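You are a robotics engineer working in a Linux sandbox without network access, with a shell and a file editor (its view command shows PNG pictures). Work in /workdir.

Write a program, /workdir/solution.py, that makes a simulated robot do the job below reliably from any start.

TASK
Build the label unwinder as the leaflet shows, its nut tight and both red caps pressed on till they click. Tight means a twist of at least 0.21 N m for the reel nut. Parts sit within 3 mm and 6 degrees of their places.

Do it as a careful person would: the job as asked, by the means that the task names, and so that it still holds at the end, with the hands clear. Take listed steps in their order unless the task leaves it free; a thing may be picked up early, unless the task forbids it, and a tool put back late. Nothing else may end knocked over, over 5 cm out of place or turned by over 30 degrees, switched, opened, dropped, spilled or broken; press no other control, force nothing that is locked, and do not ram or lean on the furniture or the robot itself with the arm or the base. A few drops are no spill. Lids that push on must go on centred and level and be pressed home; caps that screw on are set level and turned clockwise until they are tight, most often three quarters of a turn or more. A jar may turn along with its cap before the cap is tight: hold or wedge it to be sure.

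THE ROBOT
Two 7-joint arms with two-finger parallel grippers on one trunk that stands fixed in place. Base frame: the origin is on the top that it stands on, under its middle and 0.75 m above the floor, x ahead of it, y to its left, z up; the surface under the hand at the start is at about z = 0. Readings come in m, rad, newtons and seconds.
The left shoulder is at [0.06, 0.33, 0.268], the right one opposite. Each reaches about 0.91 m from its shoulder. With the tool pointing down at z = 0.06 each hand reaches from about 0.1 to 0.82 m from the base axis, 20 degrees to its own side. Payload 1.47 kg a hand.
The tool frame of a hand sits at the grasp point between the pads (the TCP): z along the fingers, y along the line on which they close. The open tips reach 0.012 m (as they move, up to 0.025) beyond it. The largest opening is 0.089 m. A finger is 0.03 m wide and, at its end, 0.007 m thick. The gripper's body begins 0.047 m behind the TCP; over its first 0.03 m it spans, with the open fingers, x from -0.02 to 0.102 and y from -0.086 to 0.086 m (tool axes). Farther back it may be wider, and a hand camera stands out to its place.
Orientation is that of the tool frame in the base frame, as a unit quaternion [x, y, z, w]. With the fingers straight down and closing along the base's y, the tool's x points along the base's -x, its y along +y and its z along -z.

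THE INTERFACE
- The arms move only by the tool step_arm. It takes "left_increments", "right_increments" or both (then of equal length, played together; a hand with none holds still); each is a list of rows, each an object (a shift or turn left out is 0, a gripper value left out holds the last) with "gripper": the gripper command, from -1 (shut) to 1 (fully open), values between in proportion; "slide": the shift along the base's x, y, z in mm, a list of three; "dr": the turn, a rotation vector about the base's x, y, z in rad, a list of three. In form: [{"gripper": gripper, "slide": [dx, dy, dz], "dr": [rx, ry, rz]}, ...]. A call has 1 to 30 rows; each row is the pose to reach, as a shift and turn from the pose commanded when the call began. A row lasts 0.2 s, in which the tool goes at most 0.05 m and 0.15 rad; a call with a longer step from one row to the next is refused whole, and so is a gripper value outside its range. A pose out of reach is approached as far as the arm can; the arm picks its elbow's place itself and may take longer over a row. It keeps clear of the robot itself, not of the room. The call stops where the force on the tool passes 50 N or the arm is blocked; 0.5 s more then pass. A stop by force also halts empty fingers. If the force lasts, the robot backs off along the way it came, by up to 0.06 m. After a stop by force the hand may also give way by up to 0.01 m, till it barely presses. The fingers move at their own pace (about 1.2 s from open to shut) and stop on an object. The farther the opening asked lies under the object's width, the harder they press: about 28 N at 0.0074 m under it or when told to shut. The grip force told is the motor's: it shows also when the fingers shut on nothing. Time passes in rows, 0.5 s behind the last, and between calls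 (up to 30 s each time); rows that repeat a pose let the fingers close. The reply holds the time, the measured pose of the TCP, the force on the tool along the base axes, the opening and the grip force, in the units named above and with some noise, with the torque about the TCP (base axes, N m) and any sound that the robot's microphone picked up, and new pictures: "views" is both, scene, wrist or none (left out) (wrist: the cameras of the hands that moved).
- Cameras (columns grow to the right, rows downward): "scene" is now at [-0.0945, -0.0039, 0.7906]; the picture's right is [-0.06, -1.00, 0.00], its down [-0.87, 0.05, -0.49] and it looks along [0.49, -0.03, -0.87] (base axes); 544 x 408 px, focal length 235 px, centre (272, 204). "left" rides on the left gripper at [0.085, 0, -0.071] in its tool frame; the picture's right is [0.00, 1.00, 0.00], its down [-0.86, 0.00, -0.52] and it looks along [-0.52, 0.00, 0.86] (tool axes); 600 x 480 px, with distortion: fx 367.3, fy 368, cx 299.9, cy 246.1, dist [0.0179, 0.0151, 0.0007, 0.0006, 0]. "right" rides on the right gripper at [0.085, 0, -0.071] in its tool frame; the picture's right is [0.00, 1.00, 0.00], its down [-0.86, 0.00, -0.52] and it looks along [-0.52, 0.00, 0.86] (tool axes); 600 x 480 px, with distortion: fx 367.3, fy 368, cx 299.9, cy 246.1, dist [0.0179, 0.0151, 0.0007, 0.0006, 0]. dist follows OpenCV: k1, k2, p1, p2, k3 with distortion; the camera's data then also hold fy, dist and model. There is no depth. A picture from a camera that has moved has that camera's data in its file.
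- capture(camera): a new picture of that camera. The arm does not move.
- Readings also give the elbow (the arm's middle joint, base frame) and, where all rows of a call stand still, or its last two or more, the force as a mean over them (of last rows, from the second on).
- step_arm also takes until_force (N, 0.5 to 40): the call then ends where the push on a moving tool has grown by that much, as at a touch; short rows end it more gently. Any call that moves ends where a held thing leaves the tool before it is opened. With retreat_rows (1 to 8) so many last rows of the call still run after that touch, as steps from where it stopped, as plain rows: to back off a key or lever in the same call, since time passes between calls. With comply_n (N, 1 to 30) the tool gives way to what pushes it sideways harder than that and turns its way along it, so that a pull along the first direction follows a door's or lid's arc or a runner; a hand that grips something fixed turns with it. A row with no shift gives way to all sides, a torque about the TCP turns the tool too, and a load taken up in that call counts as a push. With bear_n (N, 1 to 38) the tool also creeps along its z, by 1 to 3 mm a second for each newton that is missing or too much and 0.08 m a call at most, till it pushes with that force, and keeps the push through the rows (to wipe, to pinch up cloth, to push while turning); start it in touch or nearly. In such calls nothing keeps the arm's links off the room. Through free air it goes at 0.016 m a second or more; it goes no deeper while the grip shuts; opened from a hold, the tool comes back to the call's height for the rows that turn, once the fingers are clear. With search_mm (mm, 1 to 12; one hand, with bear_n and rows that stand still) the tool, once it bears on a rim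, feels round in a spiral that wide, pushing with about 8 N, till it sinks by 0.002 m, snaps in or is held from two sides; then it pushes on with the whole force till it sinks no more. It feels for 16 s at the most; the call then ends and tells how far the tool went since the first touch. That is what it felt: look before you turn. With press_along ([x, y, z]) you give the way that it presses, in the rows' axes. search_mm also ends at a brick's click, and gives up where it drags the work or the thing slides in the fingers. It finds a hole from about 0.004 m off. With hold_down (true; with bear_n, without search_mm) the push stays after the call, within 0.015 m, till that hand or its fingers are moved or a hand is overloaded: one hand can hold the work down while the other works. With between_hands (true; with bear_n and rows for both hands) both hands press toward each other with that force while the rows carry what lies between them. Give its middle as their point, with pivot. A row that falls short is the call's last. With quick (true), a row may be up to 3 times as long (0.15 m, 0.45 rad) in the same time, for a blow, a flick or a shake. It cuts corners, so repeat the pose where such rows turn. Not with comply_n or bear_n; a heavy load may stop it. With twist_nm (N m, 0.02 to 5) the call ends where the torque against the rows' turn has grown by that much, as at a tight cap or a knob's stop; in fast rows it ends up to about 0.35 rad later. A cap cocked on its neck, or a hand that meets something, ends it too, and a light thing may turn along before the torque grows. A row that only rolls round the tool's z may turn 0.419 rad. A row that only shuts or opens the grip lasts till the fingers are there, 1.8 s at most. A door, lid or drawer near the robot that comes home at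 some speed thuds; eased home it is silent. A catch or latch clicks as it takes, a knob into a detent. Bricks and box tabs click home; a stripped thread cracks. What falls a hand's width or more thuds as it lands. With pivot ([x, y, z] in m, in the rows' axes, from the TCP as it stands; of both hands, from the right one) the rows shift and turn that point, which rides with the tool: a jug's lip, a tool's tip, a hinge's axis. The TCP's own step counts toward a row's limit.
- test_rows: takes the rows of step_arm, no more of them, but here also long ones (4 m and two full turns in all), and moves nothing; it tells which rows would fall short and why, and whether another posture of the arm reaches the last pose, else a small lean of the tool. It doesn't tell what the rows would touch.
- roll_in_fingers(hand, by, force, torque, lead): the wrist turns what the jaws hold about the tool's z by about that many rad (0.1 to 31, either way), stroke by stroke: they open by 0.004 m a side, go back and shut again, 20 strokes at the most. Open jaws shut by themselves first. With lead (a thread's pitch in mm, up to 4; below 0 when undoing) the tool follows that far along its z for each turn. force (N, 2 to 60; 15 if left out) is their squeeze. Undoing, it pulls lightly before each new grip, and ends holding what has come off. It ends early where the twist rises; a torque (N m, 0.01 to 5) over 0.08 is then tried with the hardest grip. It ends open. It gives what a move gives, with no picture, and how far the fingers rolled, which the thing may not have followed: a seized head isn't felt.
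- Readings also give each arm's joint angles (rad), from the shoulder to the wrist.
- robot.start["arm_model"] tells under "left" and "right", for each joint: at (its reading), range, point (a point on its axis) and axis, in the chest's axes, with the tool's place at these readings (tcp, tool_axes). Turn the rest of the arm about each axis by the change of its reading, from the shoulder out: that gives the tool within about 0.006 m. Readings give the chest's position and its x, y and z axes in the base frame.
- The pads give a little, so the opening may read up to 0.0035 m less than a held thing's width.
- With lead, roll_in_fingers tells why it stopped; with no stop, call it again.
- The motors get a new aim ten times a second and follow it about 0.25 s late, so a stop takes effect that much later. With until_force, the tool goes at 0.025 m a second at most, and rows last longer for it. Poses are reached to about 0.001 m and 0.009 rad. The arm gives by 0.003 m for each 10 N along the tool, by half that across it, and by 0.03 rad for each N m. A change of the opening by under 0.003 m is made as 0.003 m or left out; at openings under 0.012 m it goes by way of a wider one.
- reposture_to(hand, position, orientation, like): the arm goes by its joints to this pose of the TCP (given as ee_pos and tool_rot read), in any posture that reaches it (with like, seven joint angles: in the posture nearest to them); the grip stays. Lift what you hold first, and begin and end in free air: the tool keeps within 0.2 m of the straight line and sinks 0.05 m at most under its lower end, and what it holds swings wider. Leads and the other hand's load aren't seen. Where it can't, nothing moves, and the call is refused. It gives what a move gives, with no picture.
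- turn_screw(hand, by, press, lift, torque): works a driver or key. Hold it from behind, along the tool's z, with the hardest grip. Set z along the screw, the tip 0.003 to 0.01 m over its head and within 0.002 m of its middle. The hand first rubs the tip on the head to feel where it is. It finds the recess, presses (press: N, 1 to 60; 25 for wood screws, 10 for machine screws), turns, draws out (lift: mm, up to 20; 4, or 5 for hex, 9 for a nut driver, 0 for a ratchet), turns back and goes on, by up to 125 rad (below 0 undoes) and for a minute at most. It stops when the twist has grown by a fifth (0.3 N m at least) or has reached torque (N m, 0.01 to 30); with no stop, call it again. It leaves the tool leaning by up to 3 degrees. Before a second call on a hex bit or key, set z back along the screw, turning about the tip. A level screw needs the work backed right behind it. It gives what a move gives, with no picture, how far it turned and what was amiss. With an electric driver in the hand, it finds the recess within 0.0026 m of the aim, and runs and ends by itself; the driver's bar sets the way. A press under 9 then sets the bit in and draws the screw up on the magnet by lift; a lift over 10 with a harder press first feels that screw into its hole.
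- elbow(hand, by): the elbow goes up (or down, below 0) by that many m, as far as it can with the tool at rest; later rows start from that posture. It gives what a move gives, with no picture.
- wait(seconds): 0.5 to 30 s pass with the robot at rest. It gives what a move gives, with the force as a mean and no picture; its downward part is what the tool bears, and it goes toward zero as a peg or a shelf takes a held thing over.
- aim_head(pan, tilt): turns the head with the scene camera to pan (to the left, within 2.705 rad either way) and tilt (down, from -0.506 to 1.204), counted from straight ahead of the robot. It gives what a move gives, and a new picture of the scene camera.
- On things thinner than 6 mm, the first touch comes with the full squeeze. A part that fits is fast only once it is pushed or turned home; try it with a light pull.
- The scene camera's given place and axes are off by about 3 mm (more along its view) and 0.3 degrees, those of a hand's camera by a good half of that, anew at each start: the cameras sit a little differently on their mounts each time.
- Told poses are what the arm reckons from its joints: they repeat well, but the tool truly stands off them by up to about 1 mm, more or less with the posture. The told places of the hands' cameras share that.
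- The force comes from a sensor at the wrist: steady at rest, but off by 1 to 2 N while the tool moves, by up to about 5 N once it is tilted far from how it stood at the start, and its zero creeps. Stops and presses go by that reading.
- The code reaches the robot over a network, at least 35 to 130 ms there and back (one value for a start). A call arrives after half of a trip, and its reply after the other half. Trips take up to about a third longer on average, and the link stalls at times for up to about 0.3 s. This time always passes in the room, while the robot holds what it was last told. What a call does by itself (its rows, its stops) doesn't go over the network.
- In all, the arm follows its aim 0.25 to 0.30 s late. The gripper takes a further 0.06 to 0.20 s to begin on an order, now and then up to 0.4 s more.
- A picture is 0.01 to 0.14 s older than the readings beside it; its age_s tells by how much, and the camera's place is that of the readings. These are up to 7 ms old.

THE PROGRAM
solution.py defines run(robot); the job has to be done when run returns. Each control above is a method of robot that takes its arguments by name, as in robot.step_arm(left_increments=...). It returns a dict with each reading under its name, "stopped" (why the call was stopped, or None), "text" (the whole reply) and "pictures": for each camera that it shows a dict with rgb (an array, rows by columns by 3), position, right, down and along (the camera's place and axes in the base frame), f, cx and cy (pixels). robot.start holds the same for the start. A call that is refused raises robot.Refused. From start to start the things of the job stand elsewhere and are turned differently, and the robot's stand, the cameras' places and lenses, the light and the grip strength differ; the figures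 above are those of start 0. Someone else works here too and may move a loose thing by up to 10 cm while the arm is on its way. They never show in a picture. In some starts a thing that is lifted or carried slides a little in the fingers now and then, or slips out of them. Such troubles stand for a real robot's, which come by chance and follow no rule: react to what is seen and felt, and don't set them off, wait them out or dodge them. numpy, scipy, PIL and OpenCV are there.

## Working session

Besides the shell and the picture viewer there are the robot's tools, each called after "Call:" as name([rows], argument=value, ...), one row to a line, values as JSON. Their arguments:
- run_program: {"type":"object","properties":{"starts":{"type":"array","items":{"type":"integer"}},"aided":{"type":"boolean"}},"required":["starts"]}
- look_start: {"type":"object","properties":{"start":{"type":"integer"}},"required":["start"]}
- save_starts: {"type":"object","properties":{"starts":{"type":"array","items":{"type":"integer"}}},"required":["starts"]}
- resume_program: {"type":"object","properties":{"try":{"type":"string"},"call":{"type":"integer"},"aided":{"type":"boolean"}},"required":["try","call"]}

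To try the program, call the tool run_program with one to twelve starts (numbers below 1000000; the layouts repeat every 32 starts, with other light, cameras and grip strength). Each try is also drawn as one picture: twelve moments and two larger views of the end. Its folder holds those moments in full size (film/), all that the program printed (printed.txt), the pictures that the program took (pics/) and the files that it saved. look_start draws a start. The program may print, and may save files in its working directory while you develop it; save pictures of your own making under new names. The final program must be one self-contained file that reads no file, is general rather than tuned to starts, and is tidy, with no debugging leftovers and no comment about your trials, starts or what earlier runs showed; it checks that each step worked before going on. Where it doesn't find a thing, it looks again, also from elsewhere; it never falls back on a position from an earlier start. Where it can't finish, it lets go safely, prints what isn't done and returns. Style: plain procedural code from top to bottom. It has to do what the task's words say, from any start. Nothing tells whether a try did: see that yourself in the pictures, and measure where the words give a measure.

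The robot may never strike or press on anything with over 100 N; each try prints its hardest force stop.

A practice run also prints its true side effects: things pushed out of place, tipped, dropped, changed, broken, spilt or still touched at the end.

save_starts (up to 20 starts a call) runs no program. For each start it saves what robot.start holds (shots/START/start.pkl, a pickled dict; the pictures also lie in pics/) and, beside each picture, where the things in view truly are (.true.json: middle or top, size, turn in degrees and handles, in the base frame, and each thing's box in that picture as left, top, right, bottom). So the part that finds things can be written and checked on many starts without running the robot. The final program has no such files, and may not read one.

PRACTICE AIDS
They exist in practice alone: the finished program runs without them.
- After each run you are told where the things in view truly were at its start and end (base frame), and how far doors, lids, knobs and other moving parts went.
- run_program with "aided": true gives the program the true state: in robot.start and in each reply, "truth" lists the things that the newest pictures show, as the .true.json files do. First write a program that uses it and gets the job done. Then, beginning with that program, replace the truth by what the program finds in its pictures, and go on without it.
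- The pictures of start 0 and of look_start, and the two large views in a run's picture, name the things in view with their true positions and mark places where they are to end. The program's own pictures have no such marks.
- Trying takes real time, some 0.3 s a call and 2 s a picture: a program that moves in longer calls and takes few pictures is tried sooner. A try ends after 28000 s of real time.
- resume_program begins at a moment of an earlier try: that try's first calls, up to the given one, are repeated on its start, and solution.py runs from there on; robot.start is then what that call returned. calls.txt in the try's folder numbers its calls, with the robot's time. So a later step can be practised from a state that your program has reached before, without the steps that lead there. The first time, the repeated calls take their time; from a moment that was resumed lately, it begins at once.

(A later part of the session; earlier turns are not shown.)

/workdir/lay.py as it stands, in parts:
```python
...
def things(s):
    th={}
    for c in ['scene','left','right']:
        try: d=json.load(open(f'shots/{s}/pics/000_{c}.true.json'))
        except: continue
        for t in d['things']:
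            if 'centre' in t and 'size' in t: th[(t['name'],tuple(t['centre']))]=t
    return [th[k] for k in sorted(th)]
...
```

View /workdir/lay0.png

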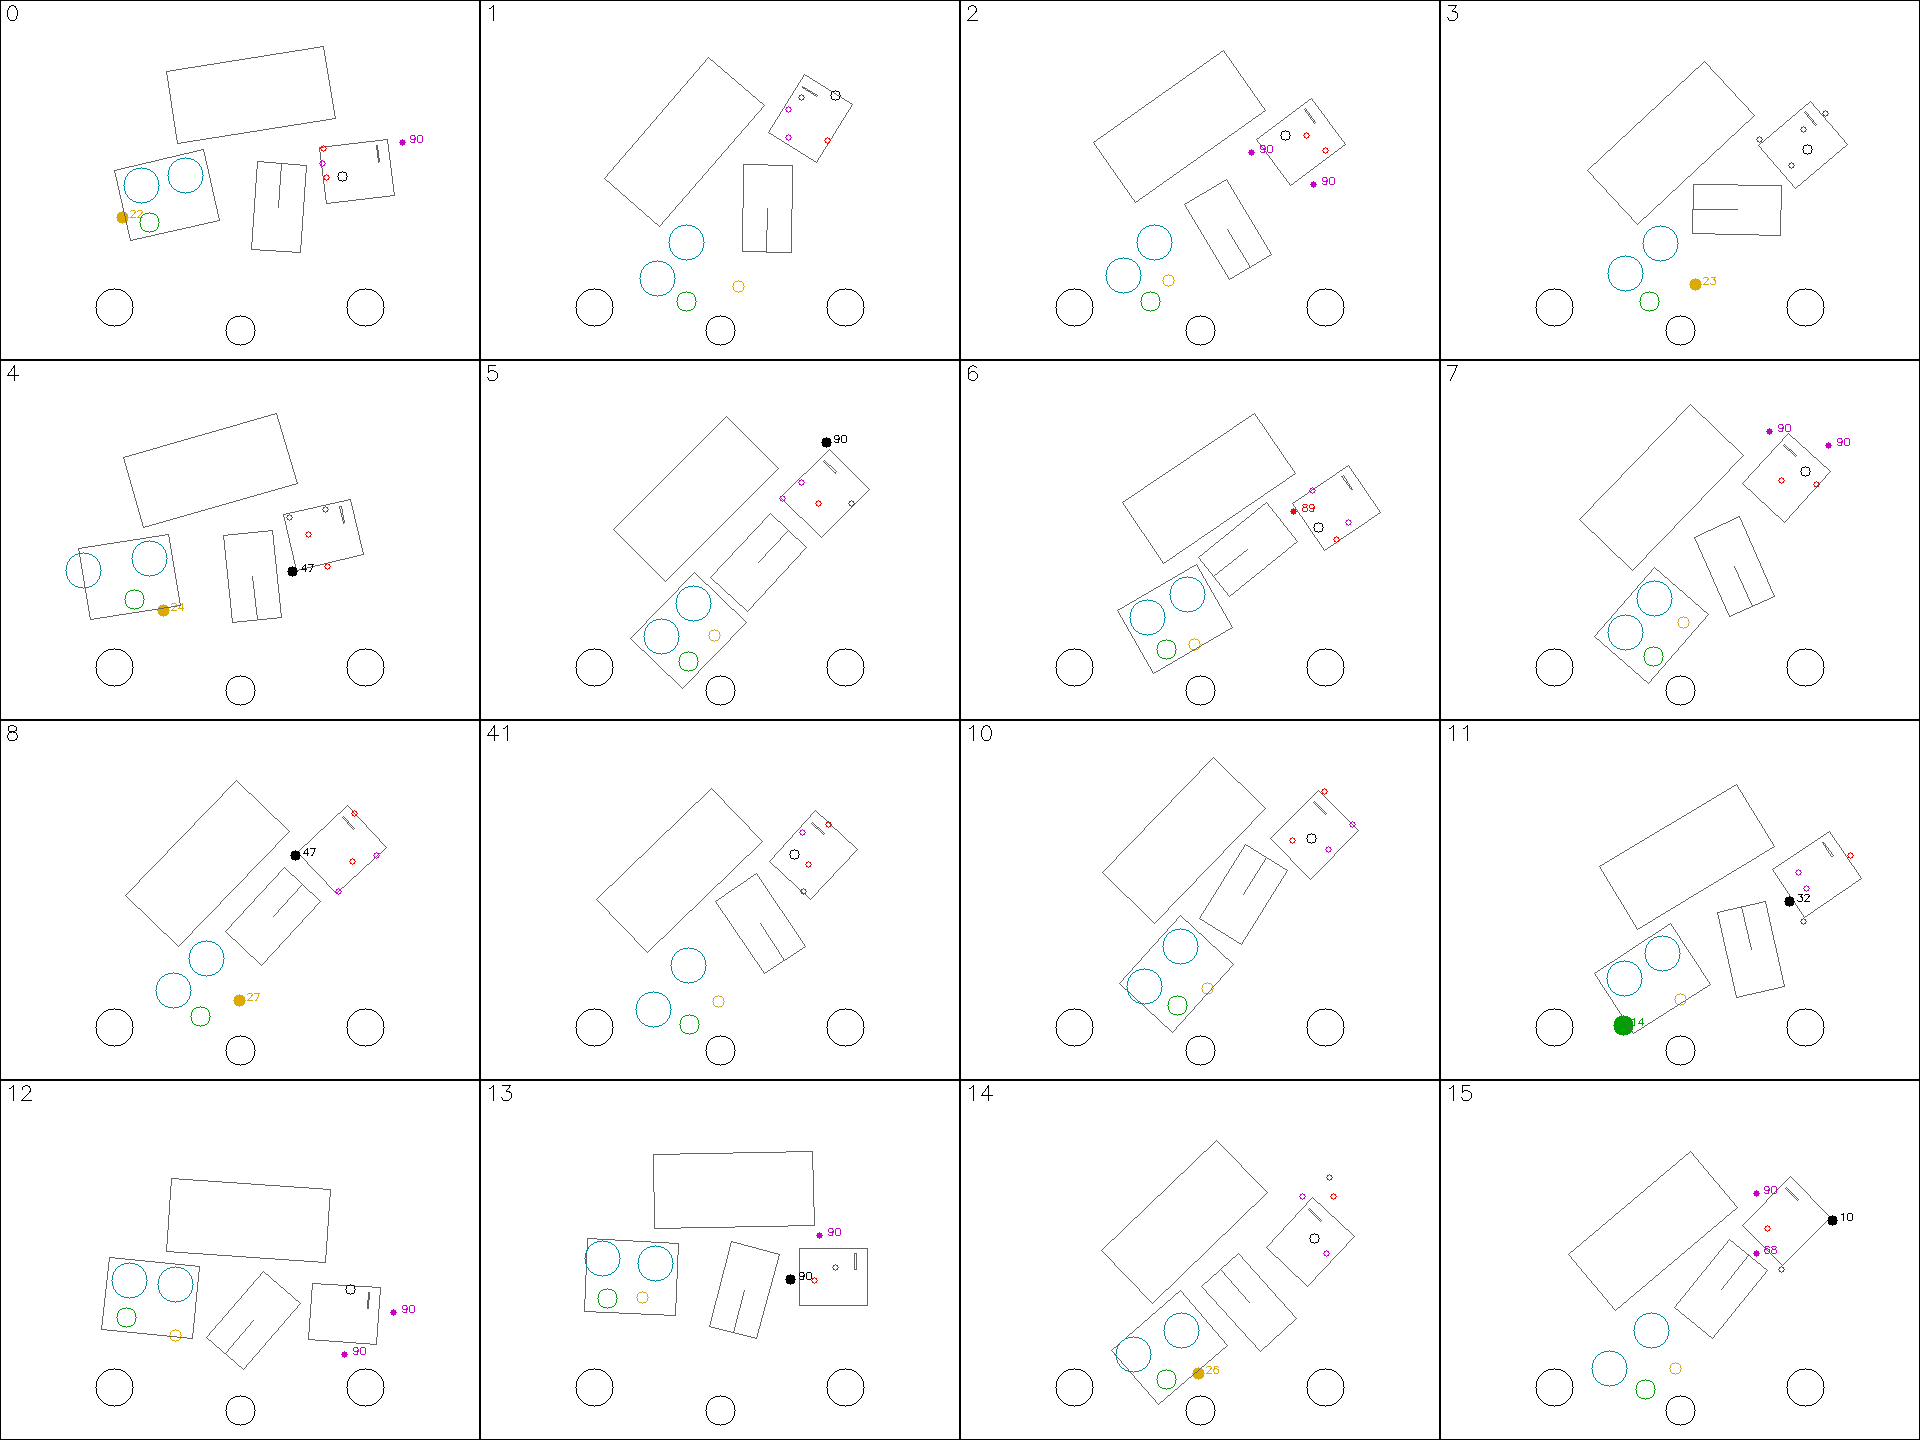

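View /workdir/lay1.png

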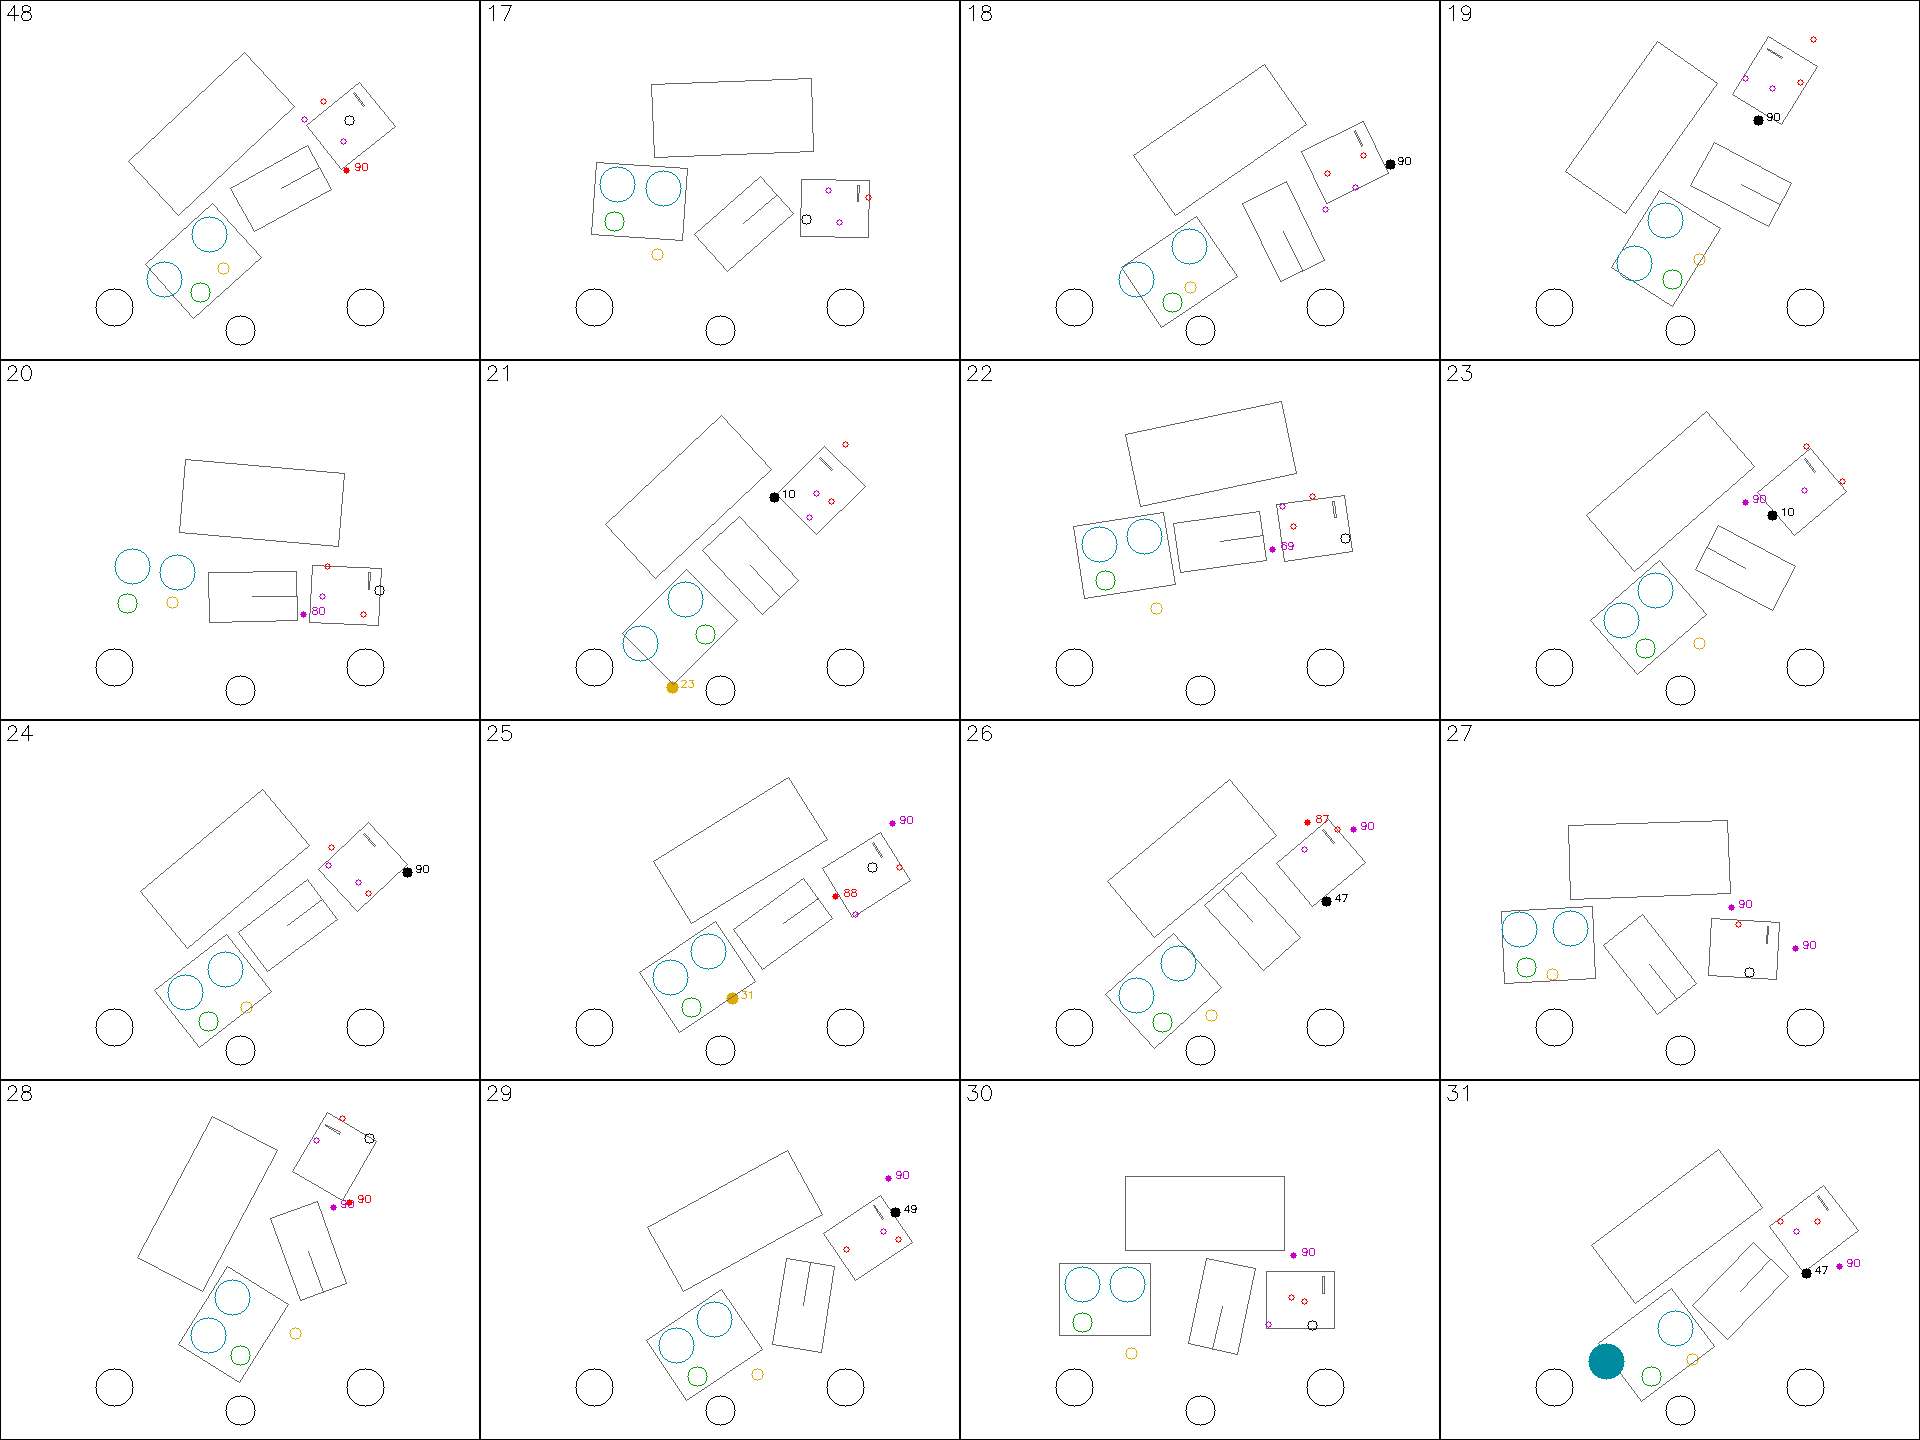

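```bash
cd /workdir; python3 - <<'E'
from lay import *
for s in L:
    th=things(s)
    cnt={}
    for t in th: cnt[t['name']]=cnt.get(t['name'],0)+1
    print(s,'caps',cnt.get('pin cap'),'rollers',cnt.get('guide roller'),[(t['name'].split()[-1],t['centre'],t['tilt'],t['yaw']) for t in th if t['tilt']>0])
E
python3 - <<'E'
import cv2,pickle,numpy as np
from lay import L
ims=[pickle.load(open(f'/workdir/shots/{s}/start.pkl','rb'))['pictures']['scene']['rgb'][:,:,::-1] for s in [2,5,12,13,17,19,21,27,28]]
cv2.imwrite('/workdir/a.png',np.vstack([np.hstack(ims[i*3:i*3+3]) for i in range(3)]))
E
```

```text
0 caps 2 rollers 2 [('bush', [0.295, 0.31, 0.011], 22, 78.0), ('roller', [0.494, -0.427, 0.009], 90, 177.0)]
1 caps 2 rollers 2 []
2 caps 2 rollers 2 [('roller', [0.384, -0.299, 0.009], 90, -59.0), ('roller', [0.468, -0.136, 0.009], 90, -142.0)]
3 caps 2 rollers 2 [('bush', [0.121, -0.04, 0.012], 23, 178.0)]
4 caps 2 rollers 2 [('bush', [0.209, 0.202, 0.012], 24, 92.0), ('nut', [0.313, -0.139, 0.012], 47, 83.0)]
5 caps 2 rollers 2 [('nut', [0.652, -0.279, 0.013], 90, -66.0)]
6 caps 2 rollers 2 [('cap', [0.47, -0.246, 0.008], 89, 28.0)]
7 caps 2 rollers 2 [('roller', [0.644, -0.392, 0.009], 90, -133.0), ('roller', [0.679, -0.236, 0.009], 90, -54.0)]
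8 caps 2 rollers 2 [('bush', [0.131, 0.002, 0.012], 27, -30.0), ('nut', [0.511, -0.145, 0.012], 47, 21.0)]
41 caps 2 rollers 2 []
10 caps 2 rollers 2 []
11 caps 2 rollers 2 [('roll', [0.065, 0.149, 0.027], 14, -143.0), ('nut', [0.392, -0.287, 0.011], 32, -94.0)]
12 caps None rollers 2 [('roller', [0.146, -0.275, 0.009], 90, 57.0), ('roller', [0.257, -0.405, 0.009], 90, 179.0)]
13 caps 1 rollers 2 [('roller', [0.459, -0.262, 0.009], 90, 90.0), ('nut', [0.343, -0.186, 0.013], 90, -175.0)]
14 caps 2 rollers 2 [('bush', [0.096, 0.005, 0.012], 26, -154.0)]
15 caps 2 rollers 2 [('roller', [0.412, -0.201, 0.019], 68, -130.0), ('roller', [0.571, -0.201, 0.009], 90, 142.0), ('nut', [0.498, -0.4, 0.009], 10, 68.0)]
48 caps 2 rollers 2 [('cap', [0.421, -0.28, 0.008], 90, -51.0)]
17 caps 1 rollers 2 []
18 caps 2 rollers 2 [('nut', [0.436, -0.501, 0.013], 90, -159.0)]
19 caps 2 rollers 2 [('nut', [0.551, -0.207, 0.013], 90, 63.0)]
20 caps 2 rollers 2 [('roller', [0.2, -0.168, 0.022], 80, -157.0)]
21 caps 2 rollers 2 [('bush', [0.006, 0.124, 0.011], 23, 93.0), ('nut', [0.506, -0.143, 0.009], 10, -23.0)]
22 caps 2 rollers 2 [('roller', [0.37, -0.192, 0.018], 69, -33.0)]
23 caps 2 rollers 2 [('roller', [0.494, -0.172, 0.009], 90, 40.0), ('nut', [0.459, -0.244, 0.009], 10, -125.0)]
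24 caps 2 rollers 2 [('nut', [0.468, -0.442, 0.013], 90, 162.0)]
25 caps 2 rollers 2 [('bush', [0.136, -0.034, 0.013], 31, -115.0), ('roller', [0.596, -0.453, 0.009], 90, -150.0), ('cap', [0.404, -0.304, 0.008], 88, -153.0)]
26 caps 2 rollers 2 [('roller', [0.581, -0.403, 0.009], 90, 39.0), ('cap', [0.599, -0.284, 0.008], 87, -61.0), ('nut', [0.39, -0.333, 0.012], 47, -152.0)]
27 caps 1 rollers 2 [('roller', [0.268, -0.303, 0.009], 90, -5.0), ('roller', [0.375, -0.135, 0.009], 90, -94.0)]
28 caps 2 rollers 2 [('roller', [0.533, -0.245, 0.009], 90, 98.0), ('cap', [0.545, -0.288, 0.008], 90, 145.0)]
29 caps 2 rollers 2 [('roller', [0.608, -0.443, 0.009], 90, 34.0), ('nut', [0.519, -0.463, 0.012], 49, 46.0)]
30 caps 2 rollers 2 [('roller', [0.407, -0.247, 0.009], 90, 92.0)]
31 caps 2 rollers 2 [('roller', [0.378, -0.419, 0.009], 90, -56.0), ('disc', [0.128, 0.194, 0.017], 8, 41.0), ('nut', [0.358, -0.333, 0.012], 47, 133.0)]
```

View /workdir/a.png

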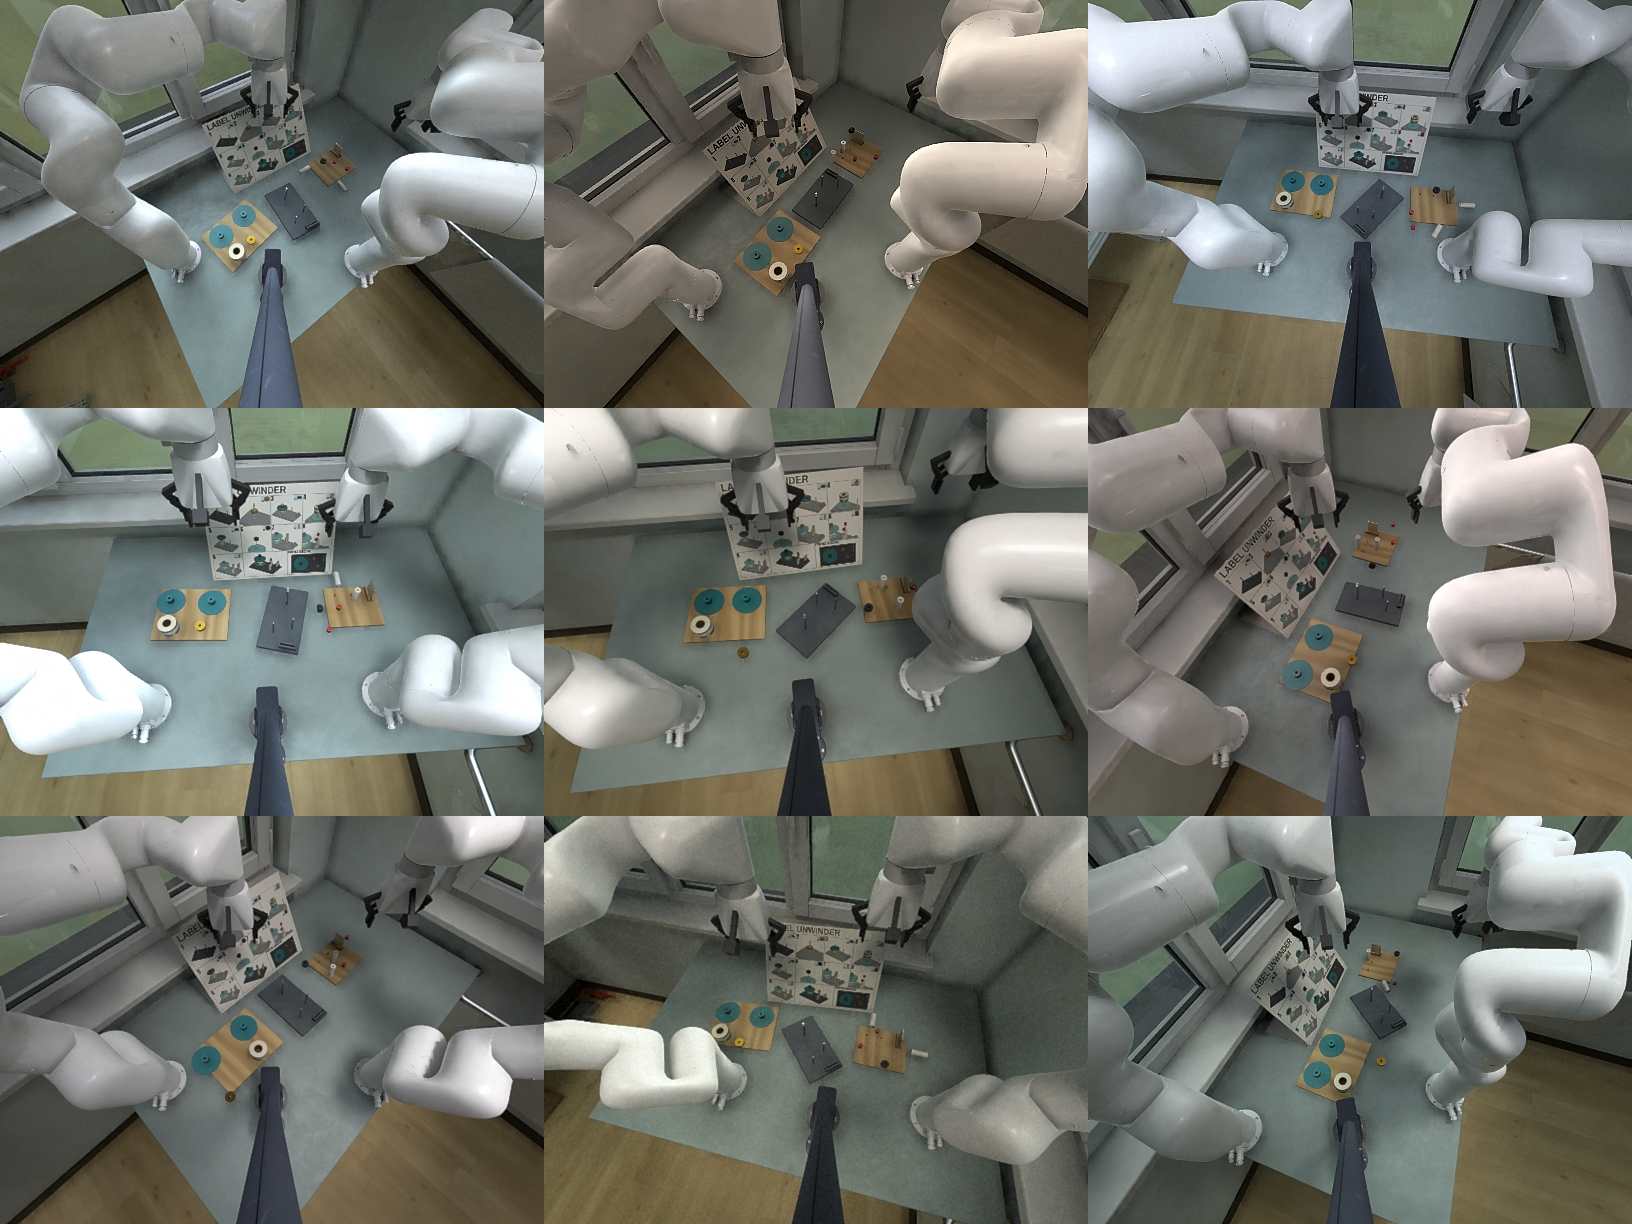

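```bash
cd /workdir; cat > base0.py <<'E'
import numpy as np, cv2, pickle
from scipy.spatial.transform import Rotation as Rot
S={}
def note(r):
    S['r']=r; return r
def pose(h):
    r=S['r']; return np.array(r[h+'_ee_pos']),Rot.from_quat(r[h+'_tool_rot']).as_matrix()
def rv(R): return Rot.from_matrix(R).as_rotvec()
def Rv(v): return Rot.from_rotvec(v).as_matrix()
def down(yaw): return Rv([0,0,yaw])@np.diag([-1.,1,-1])
def goto(robot,h,p,R,g=None,step=.04,**kw):
    p0,R0=S.setdefault(h,pose(h))
    d=np.array(p)-p0; w=rv(R@R0.T)
    n=int(max(1,np.ceil(np.linalg.norm(d)/step),np.ceil(np.linalg.norm(w)/.14)))
    rows=[dict(slide=list(d*1000*(i+1)/n),dr=list(w*(i+1)/n)) for i in range(n)]
    if g is not None:
        for r in rows: r['gripper']=g
    r=note(robot.step_arm(**{h+'_increments':rows},**kw))
    S[h]=(np.array(p),R)
    if r['stopped']: S[h]=pose(h); print('STOP',r['stopped'])
    return r
CAMP=np.array([.085,0,-.071]); CAMR=np.array([[0,1,0],[-.855,0,-.519],[-.519,0,.855]]).T
def lookpose(target,d,along,camdown):
    a=np.array(along,float);a/=np.linalg.norm(a);dn=np.array(camdown,float);dn-=a*(dn@a);dn/=np.linalg.norm(dn)
    Rc=np.column_stack([np.cross(dn,a),dn,a]); U,_,V=np.linalg.svd(Rc@CAMR.T); R=U@V
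    return np.array(target)-a*d-R@CAMP,R
def T(robot,name): return [t for t in robot.start['truth'] if t['name']==name]
E
cat base0.py > solution.py; cat >> solution.py <<'E'
def run(robot):
    note(robot.start)
    print(robot.start['truth'])
    lf=T(robot,'unwinder leaflet')[0]; a=np.radians(lf['yaw']); u=np.array([np.cos(a),np.sin(a),0]); v=np.array([-np.sin(a),np.cos(a),0])
    c=np.array(lf['centre'])
    up=v*.56+np.array([0,0,.83]); n=v*.83-np.array([0,0,.56])
    al=v*.6-np.array([0,0,.8])
    r=goto(robot,'right',[.25,-.35,.3],down(0))
    print(r['text'])
    for du,dv in [(-.11,.06),(0,.06),(.11,.06),(.11,-.07),(0,-.07),(-.11,-.07)]:
        p,R=lookpose(c+u*du+up*(dv+.03),.20,al,up)
        print(p, robot.test_rows(left_increments=[dict(slide=list((p-pose('left')[0])*1000),dr=list(rv(R@pose('left')[1].T)))]))
        r=goto(robot,'left',p,R,g=1,views='wrist')
    print(r['text'])
    print(r.keys())
E
```

```text
(no output)
```

Call:
run_program(starts=[0], aided=true)

```text
start 0: the program ran to its end; ended at 10 s after 13 calls; force stops 0; side effects: none; picture: runs/004_start0/film.png
truly, at the start (base frame, m): unwinder base middle [0.323, -0.102, 0.054], turned -4.0 degrees; reel disc middle [0.38, 0.26, 0.019], turned -77.0 degrees; reel disc middle [0.407, 0.143, 0.019], turned -77.0 degrees; pickup label roll middle [0.284, 0.238, 0.029], turned -77.0 degrees; brass bush middle [0.295, 0.31, 0.011], turned 78.0 degrees; guide roller middle [0.437, -0.217, 0.036], turned 65.0 degrees; guide roller middle [0.494, -0.427, 0.009], turned 177.0 degrees; peel plate middle [0.464, -0.363, 0.038], turned -83.0 degrees; reel nut middle [0.405, -0.27, 0.016], turned 76.0 degrees; pin cap middle [0.478, -0.219, 0.016], turned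 37.0 degrees; pin cap middle [0.401, -0.228, 0.016], turned -174.0 degrees; reel board middle [0.355, 0.192, 0.004], turned -77.0 degrees; unwinder leaflet middle [0.618, -0.028, 0.133], turned -81.0 degrees; guide board middle [0.417, -0.308, 0.012], turned -83.0 degrees
truly, at the end (base frame, m): unwinder base middle [0.323, -0.102, 0.054], turned -4.0 degrees; reel disc middle [0.38, 0.26, 0.019], turned -77.0 degrees; reel disc middle [0.407, 0.143, 0.019], turned -77.0 degrees; pickup label roll middle [0.284, 0.238, 0.029], turned -77.0 degrees; brass bush middle [0.295, 0.31, 0.011], turned 78.0 degrees; guide roller middle [0.437, -0.217, 0.036], turned 65.0 degrees; guide roller middle [0.494, -0.427, 0.009], turned 177.0 degrees; peel plate middle [0.464, -0.363, 0.038], turned -83.0 degrees; reel nut middle [0.405, -0.27, 0.016], turned 76.0 degrees; pin cap middle [0.478, -0.219, 0.016], turned 37.0 degrees; pin cap middle [0.401, -0.228, 0.016], turned -174.0 degrees; unwinder leaflet middle [0.618, -0.028, 0.133], turned -81.0 degrees; reel board middle [0.355, 0.192, 0.004], turned -77.0 degrees; guide board middle [0.417, -0.308, 0.012], turned -83.0 degrees; right window handle middle [0.766, 0.137, 0.527], turned to 0.0 degrees (shut 0.0, open 90.0)
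truly, parts that move: right window handle turns from 0 (shut) to 90 (open) degrees: 0 at the start, 0 to 0 on the way, 0 at the end
top_z': [-0.004, 0.022]}, {'name': 'peel plate', 'centre': [0.464, -0.363, 0.038], 'size': [0.004, 0.044, 0.06], 'yaw': -83.0, 'tilt': 0, 'foot_top_z': [0.008, 0.068]}, {'name': 'reel nut', 'centre': [0.405, -0.27, 0.016], 'size': [0.028, 0.028, 0.016], 'yaw': 76.0, 'tilt': 0, 'foot_top_z': [0.008, 0.024]}, {'name': 'pin cap', 'centre': [0.478, -0.219, 0.016], 'size': [0.016, 0.016, 0.016], 'yaw': 37.0, 'tilt': 0, 'foot_top_z': [0.008, 0.024]}, {'name': 'pin cap', 'centre': [0.401, -0.228, 0.016], 'size': [0.016, 0.016, 0.016], 'yaw': -174.0, 'tilt': 0, 'foot_top_z': [0.008, 0.024]}, {'name': 'unwinder leaflet', 'centre': [0.618, -0.028, 0.133], 'size': [0.42, 0.193, 0.265], 'yaw': -81.0, 'tilt': 0, 'foot_top_z': [0.0, 0.265]}, {'name': 'reel board', 'centre': [0.355, 0.192, 0.004], 'size': [0.24, 0.19, 0.008], 'yaw': -77.0, 'tilt': 0, 'foot_top_z': [0.0, 0.008]}, {'name': 'guide board', 'centre': [0.417, -0.308, 0.012], 'size': [0.18, 0.15, 0.024], 'yaw': -83.0, 'tilt': 0, 'foot_top_z': [0.0, 0.024]}, {'name': 'right window handle', 'centre': [0.766, 0.137, 0.527], 'handles': [[0.759, 0.136, 0.488]], 'moves': 'turns', 'axis': [-0.99, -0.12, 0.0], 'pivot': [0.801, 0.141, 0.568], 'now': 0.0, 'shut_open': [0.0, 90.0]}], 'pictures': {}}
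clock: 9.6
left_ee_pos: [0.5328, 0.1795, 0.1972]
left_tool_rot: [-0.078, 0.996, 0.002, 0.048]
left_force: [-0.2, 0.1, -0.2]
left_moment: [0.0, -0.01, 0.0]
left_opening: 0.0887
left_finger_force: 0.1
left_joint angles: [0.517, 0.059, -0.195, 2.087, -0.038, 0.909, -2.641]
left_elbow: [0.1251, 0.305, 0.5568]
right_ee_pos: [0.25, -0.35, 0.3001]
right_tool_rot: [-0.001, 1.0, 0.001, 0.0]
right_force: [0.0, 0.1, -0.1]
right_moment: [-0.01, -0.01, 0.0]
right_opening: 0.0887
right_finger_force: 0.1
right_joint angles: [0.862, -1.258, -0.464, 2.546, -0.45, 1.792, -2.539]
right_elbow: [-0.0941, -0.5459, 0.4028]
left joints allow a turn about the tool's z of: [0.349, -5.585]
chest position: [-0.0001, -0.0001, 0.2681]
chest axes: [[1.0, 0.0, 0.0], [0.0, 1.0, 0.0], [0.0, 0.0, 1.0]]
head pan, tilt: [-0.059, 1.061]
dict_keys(['stopped', 'text', 'clock', 'left_ee_pos', 'left_tool_rot', 'left_force', 'left_moment', 'left_opening', 'left_finger_force', 'left_joint angles', 'left_elbow', 'right_ee_pos', 'right_tool_rot', 'right_force', 'right_moment', 'right_opening', 'right_finger_force', 'right_joint angles', 'right_elbow', "left joints allow a turn about the tool's z of", 'chest position', 'chest axes', 'head pan, tilt', 'truth', 'pictures'])
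```

```bash
cd /workdir; ls -R runs/004_start0; cat runs/004_start0/calls.txt | cut -c1-200; cut -c1-420 runs/004_start0/printed.txt | sed -n 18,30p; cat > mont.py <<'E'
import sys,cv2,numpy as np
# mont.py out cols scale files...
out,cols,sc=sys.argv[1],int(sys.argv[2]),float(sys.argv[3]); ims=[]
for f in sys.argv[4:]:
    im=cv2.imread(f); im=cv2.resize(im,None,fx=sc,fy=sc,interpolation=cv2.INTER_AREA if sc<1 else cv2.INTER_CUBIC); cv2.putText(im,f.split('/')[-1][:-4],(3,14),0,.45,(0,255,255),1); ims.append(im)
H=max(i.shape[0] for i in ims);W=max(i.shape[1] for i in ims)
ims=[cv2.copyMakeBorder(i,0,H-i.shape[0],0,W-i.shape[1],0) for i in ims]
while len(ims)%cols: ims.append(ims[0]*0)
cv2.imwrite(out,np.vstack([np.hstack(ims[i:i+cols]) for i in range(0,len(ims),cols)]))
E
python3 - <<'E'
import cv2,glob,numpy as np
f=sorted(glob.glob('/workdir/runs/004_start0/pics/*left.png'))[-6:]
im=[cv2.imread(x)[::-1,::-1] for x in f]
cv2.imwrite('/workdir/a.png',np.vstack([np.hstack(im[:3]),np.hstack(im[3:][::-1])]))
E
```

```text
runs/004_start0:
calls.txt
film
film.png
pics
printed.txt
solution.py

runs/004_start0/film:
00_0s.png
01_0s.png
02_0s.png
03_5s.png
04_5s.png
05_5s.png
06_5s.png
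07_5s.png
08_5s.png
09_10s.png
10_10s.png
11_10s.png

runs/004_start0/pics:
000_left.json
000_left.png
000_right.json
000_right.png
000_scene.json
000_scene.png
003_left.json
003_left.png
005_left.json
005_left.png
007_left.json
007_left.png
010_left.json
010_left.png
012_left.json
012_left.png
014_left.json
014_left.png
1 1.4 s step_arm
2 1.6 s test_rows
3 3.4 s step_arm
4 3.4 s test_rows
5 4.6 s step_arm
6 4.7 s test_rows
7 5.5 s step_arm
8 5.5 s test_rows
9 7.1 s step_arm
10 7.2 s test_rows
11 8.4 s step_arm
12 8.5 s test_rows
13 9.6 s step_arm
right_elbow: [-0.095, -0.546, 0.4022]
right joints allow a turn about the tool's z of: [6.283, -1.92]
chest position: [-0.0001, -0.0001, 0.2681]
chest axes: [[1.0, -0.0001, 0.0], [0.0001, 1.0, 0.0], [0.0, 0.0, 1.0]]
head pan, tilt: [-0.059, 1.061]
[0.62245729 0.08407713 0.30535163] {'stopped': None, 'text': 'every row is in reach', 'every row is in reach': '', 'truth': [{'name': 'unwinder base', 'centre': [0.323, -0.102, 0.054], 'size': [0.23, 0.13, 0.108], 'yaw': -4.0, 'tilt': 0, 'foot_top_z': [0.0, 0.108]}, {'name': 'reel disc', 'centre': [0.38, 0.26, 0.019], 'size': [0.096, 0.096, 0.021], 'yaw': -77.0, 'tilt': 0, 'foot_top_z': [0.008, 0.029]}, {'name': 'ree
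[ 0.63966508 -0.02456859  0.30535163] {'stopped': None, 'text': 'every row is in reach', 'every row is in reach': '', 'truth': [{'name': 'unwinder base', 'centre': [0.323, -0.102, 0.054], 'size': [0.23, 0.13, 0.108], 'yaw': -4.0, 'tilt': 0, 'foot_top_z': [0.0, 0.108]}, {'name': 'reel disc', 'centre': [0.38, 0.26, 0.019], 'size': [0.096, 0.096, 0.021], 'yaw': -77.0, 'tilt': 0, 'foot_top_z': [0.008, 0.029]}, {'name': '
[ 0.65687287 -0.13321431  0.30535163] {'stopped': None, 'text': 'left hand would fall short: row 1 (row 1: the arm is stretched; short by 0.108 m and 0.0 rad; no clear posture reaches the last pose from here; it does with the tool turned by [-0.314, -0.419, -0.035] rad about the base axes)', 'left hand would fall short': 'row 1 (row 1: the arm is stretched; short by 0.108 m and 0.0 rad; no clear posture reaches the l
[ 0.58496916 -0.14460274  0.19745163] {'stopped': None, 'text': 'every row is in reach', 'every row is in reach': '', 'truth': [{'name': 'unwinder base', 'centre': [0.323, -0.102, 0.054], 'size': [0.23, 0.13, 0.108], 'yaw': -4.0, 'tilt': 0, 'foot_top_z': [0.0, 0.108]}, {'name': 'reel disc', 'centre': [0.38, 0.26, 0.019], 'size': [0.096, 0.096, 0.021], 'yaw': -77.0, 'tilt': 0, 'foot_top_z': [0.008, 0.029]}, {'name': '
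[ 0.56776137 -0.03595702  0.19745163] {'stopped': None, 'text': 'every row is in reach', 'every row is in reach': '', 'truth': [{'name': 'unwinder base', 'centre': [0.323, -0.102, 0.054], 'size': [0.23, 0.13, 0.108], 'yaw': -4.0, 'tilt': 0, 'foot_top_z': [0.0, 0.108]}, {'name': 'reel disc', 'centre': [0.38, 0.26, 0.019], 'size': [0.096, 0.096, 0.021], 'yaw': -77.0, 'tilt': 0, 'foot_top_z': [0.008, 0.029]}, {'name': '
[0.55055358 0.0726887  0.19745163] {'stopped': None, 'text': 'every row is in reach', 'every row is in reach': '', 'truth': [{'name': 'unwinder base', 'centre': [0.323, -0.102, 0.054], 'size': [0.23, 0.13, 0.108], 'yaw': -4.0, 'tilt': 0, 'foot_top_z': [0.0, 0.108]}, {'name': 'reel disc', 'centre': [0.38, 0.26, 0.019], 'size': [0.096, 0.096, 0.021], 'yaw': -77.0, 'tilt': 0, 'foot_top_z': [0.008, 0.029]}, {'name': 'ree
clock: 9.6
left_ee_pos: [0.5328, 0.1795, 0.1972]
```

View /workdir/a.png

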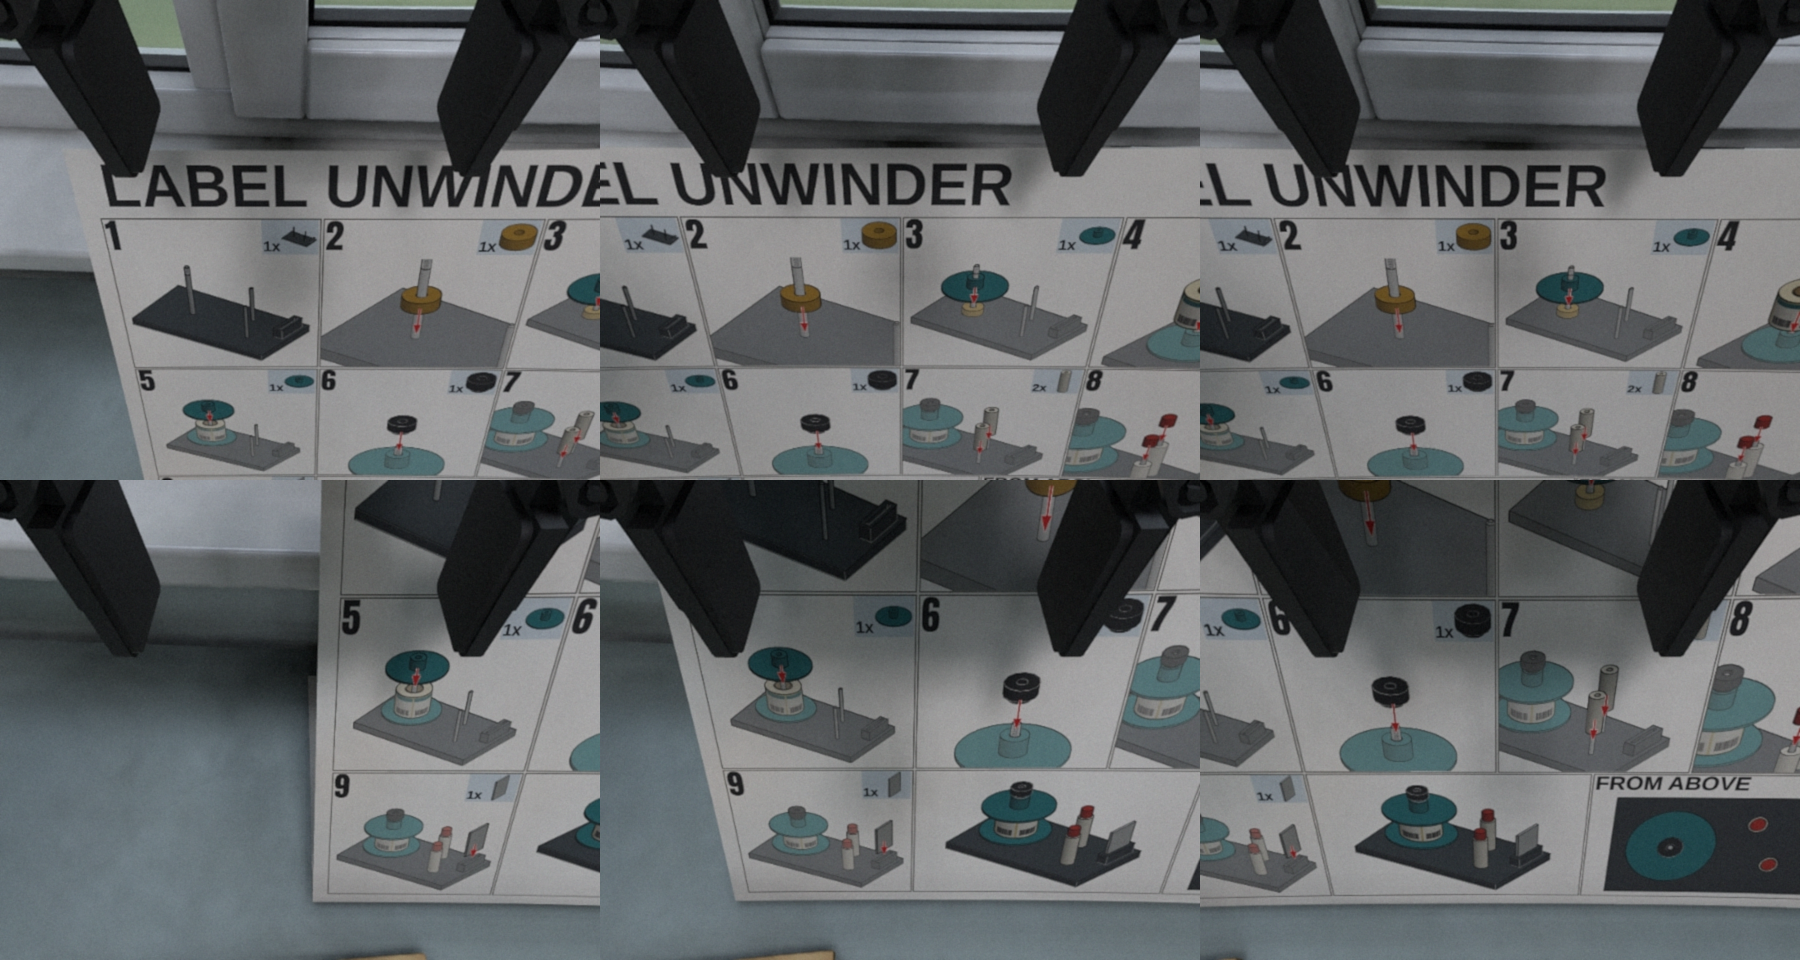

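```bash
cd /workdir; cat base0.py > solution.py; cat >> solution.py <<'E'
def run(robot):
    note(robot.start)
    lf=T(robot,'unwinder leaflet')[0]; a=np.radians(lf['yaw']); u=np.array([np.cos(a),np.sin(a),0]); v=np.array([-np.sin(a),np.cos(a),0])
    c=np.array(lf['centre'])
    up=v*.56+np.array([0,0,.83]); n=v*.83-np.array([0,0,.56])
    al=v*.6-np.array([0,0,.8])
    r=goto(robot,'left',[.25,.35,.3],down(0))
    for du,dv in [(.15,.04),(.15,-.06)]:
        p,R=lookpose(c+u*du+up*(dv+.03),.18,al,up)
        r=goto(robot,'right',p,R,g=1,views='wrist')
    def look(h,t,d,tilt,yaw=0):
        R=down(yaw); R=Rv(R[:,1]*tilt)@R
        ax=R@CAMR[:,2]; dn=R@CAMR[:,1]
        p=np.array(t)-d*(ax-.25*dn)-R@CAMP
        print(p)
        goto(robot,h,p,R,views='wrist')
    look('right',[.39,-.105,.03],.17,0)
    look('right',[.39,-.105,.03],.24,.5)
    look('right',[.28,-.1,.07],.17,0)
    look('right',[.28,-.1,.05],.24,.5)
    look('right',[.42,-.24,.02],.15,0)
    look('right',[.42,-.24,.02],.2,.5)
    look('right',[.47,-.38,.03],.15,0)
    look('right',[.47,-.38,.03],.2,0,1.2)
    r=goto(robot,'right',[.25,-.35,.3],down(0))
    look('left',[.29,.27,.03],.15,0)
    look('left',[.39,.2,.03],.17,0)
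E
```

```text
(no output)
```

Call:
run_program(starts=[0], aided=true)

```text
start 0: the program ran to its end; ended at 29 s after 14 calls; force stops 0; side effects: none; picture: runs/005_start0/film.png
truly, at the start (base frame, m): unwinder base middle [0.323, -0.102, 0.054], turned -4.0 degrees; reel disc middle [0.38, 0.26, 0.019], turned -77.0 degrees; reel disc middle [0.407, 0.143, 0.019], turned -77.0 degrees; pickup label roll middle [0.284, 0.238, 0.029], turned -77.0 degrees; brass bush middle [0.295, 0.31, 0.011], turned 78.0 degrees; guide roller middle [0.437, -0.217, 0.036], turned 65.0 degrees; guide roller middle [0.494, -0.427, 0.009], turned 177.0 degrees; peel plate middle [0.464, -0.363, 0.038], turned -83.0 degrees; reel nut middle [0.405, -0.27, 0.016], turned 76.0 degrees; pin cap middle [0.478, -0.219, 0.016], turned 37.0 degrees; pin cap middle [0.401, -0.228, 0.016], turned -174.0 degrees; reel board middle [0.355, 0.192, 0.004], turned -77.0 degrees; unwinder leaflet middle [0.618, -0.028, 0.133], turned -81.0 degrees; guide board middle [0.417, -0.308, 0.012], turned -83.0 degrees
truly, at the end (base frame, m): unwinder base middle [0.323, -0.102, 0.054], turned -4.0 degrees; reel disc middle [0.38, 0.26, 0.019], turned -77.0 degrees; reel disc middle [0.407, 0.143, 0.019], turned -77.0 degrees; pickup label roll middle [0.284, 0.238, 0.029], turned -77.0 degrees; brass bush middle [0.295, 0.31, 0.011], turned 78.0 degrees; guide roller middle [0.437, -0.217, 0.036], turned 65.0 degrees; guide roller middle [0.494, -0.427, 0.009], turned 177.0 degrees; peel plate middle [0.464, -0.363, 0.038], turned -83.0 degrees; reel nut middle [0.405, -0.27, 0.016], turned 76.0 degrees; pin cap middle [0.478, -0.219, 0.016], turned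 37.0 degrees; pin cap middle [0.401, -0.228, 0.016], turned -174.0 degrees; reel board middle [0.355, 0.192, 0.004], turned -77.0 degrees; unwinder leaflet middle [0.618, -0.028, 0.133], turned -81.0 degrees; guide board middle [0.417, -0.308, 0.012], turned -83.0 degrees
truly, parts that move: right window handle turns from 0 (shut) to 90 (open) degrees: 0 at the start, 0 to 0 on the way, 0 at the end
[ 0.4231075 -0.105      0.1264075]
[ 0.47957104 -0.105       0.16947104]
[ 0.3131075 -0.1        0.1664075]
[ 0.36957104 -0.1         0.18947104]
[ 0.4592125 -0.24       0.0967125]
[ 0.50140175 -0.24        0.11904928]
[ 0.5092125 -0.38       0.1067125]
[ 0.47867847 -0.35767766  0.15595   ]
[0.3292125 0.27      0.1067125]
[0.4231075 0.2       0.1264075]
```

```bash
cd /workdir; ls runs/005_start0/pics/*.png | tr '\n' ' '; F=$(ls runs/005_start0/pics/*.png | grep -v 000_); python3 mont.py a.png 3 1 $(echo "$F" | head -6); python3 mont.py b.png 3 1 $(echo "$F" | tail -6)
```

```text
runs/005_start0/pics/000_left.png runs/005_start0/pics/000_right.png runs/005_start0/pics/000_scene.png runs/005_start0/pics/002_right.png runs/005_start0/pics/004_right.png runs/005_start0/pics/005_right.png runs/005_start0/pics/006_right.png runs/005_start0/pics/008_right.png runs/005_start0/pics/009_right.png runs/005_start0/pics/010_right.png runs/005_start0/pics/011_right.png runs/005_start0/pics/013_right.png runs/005_start0/pics/014_right.png runs/005_start0/pics/017_left.png runs/005_start0/pics/018_left.png 
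```

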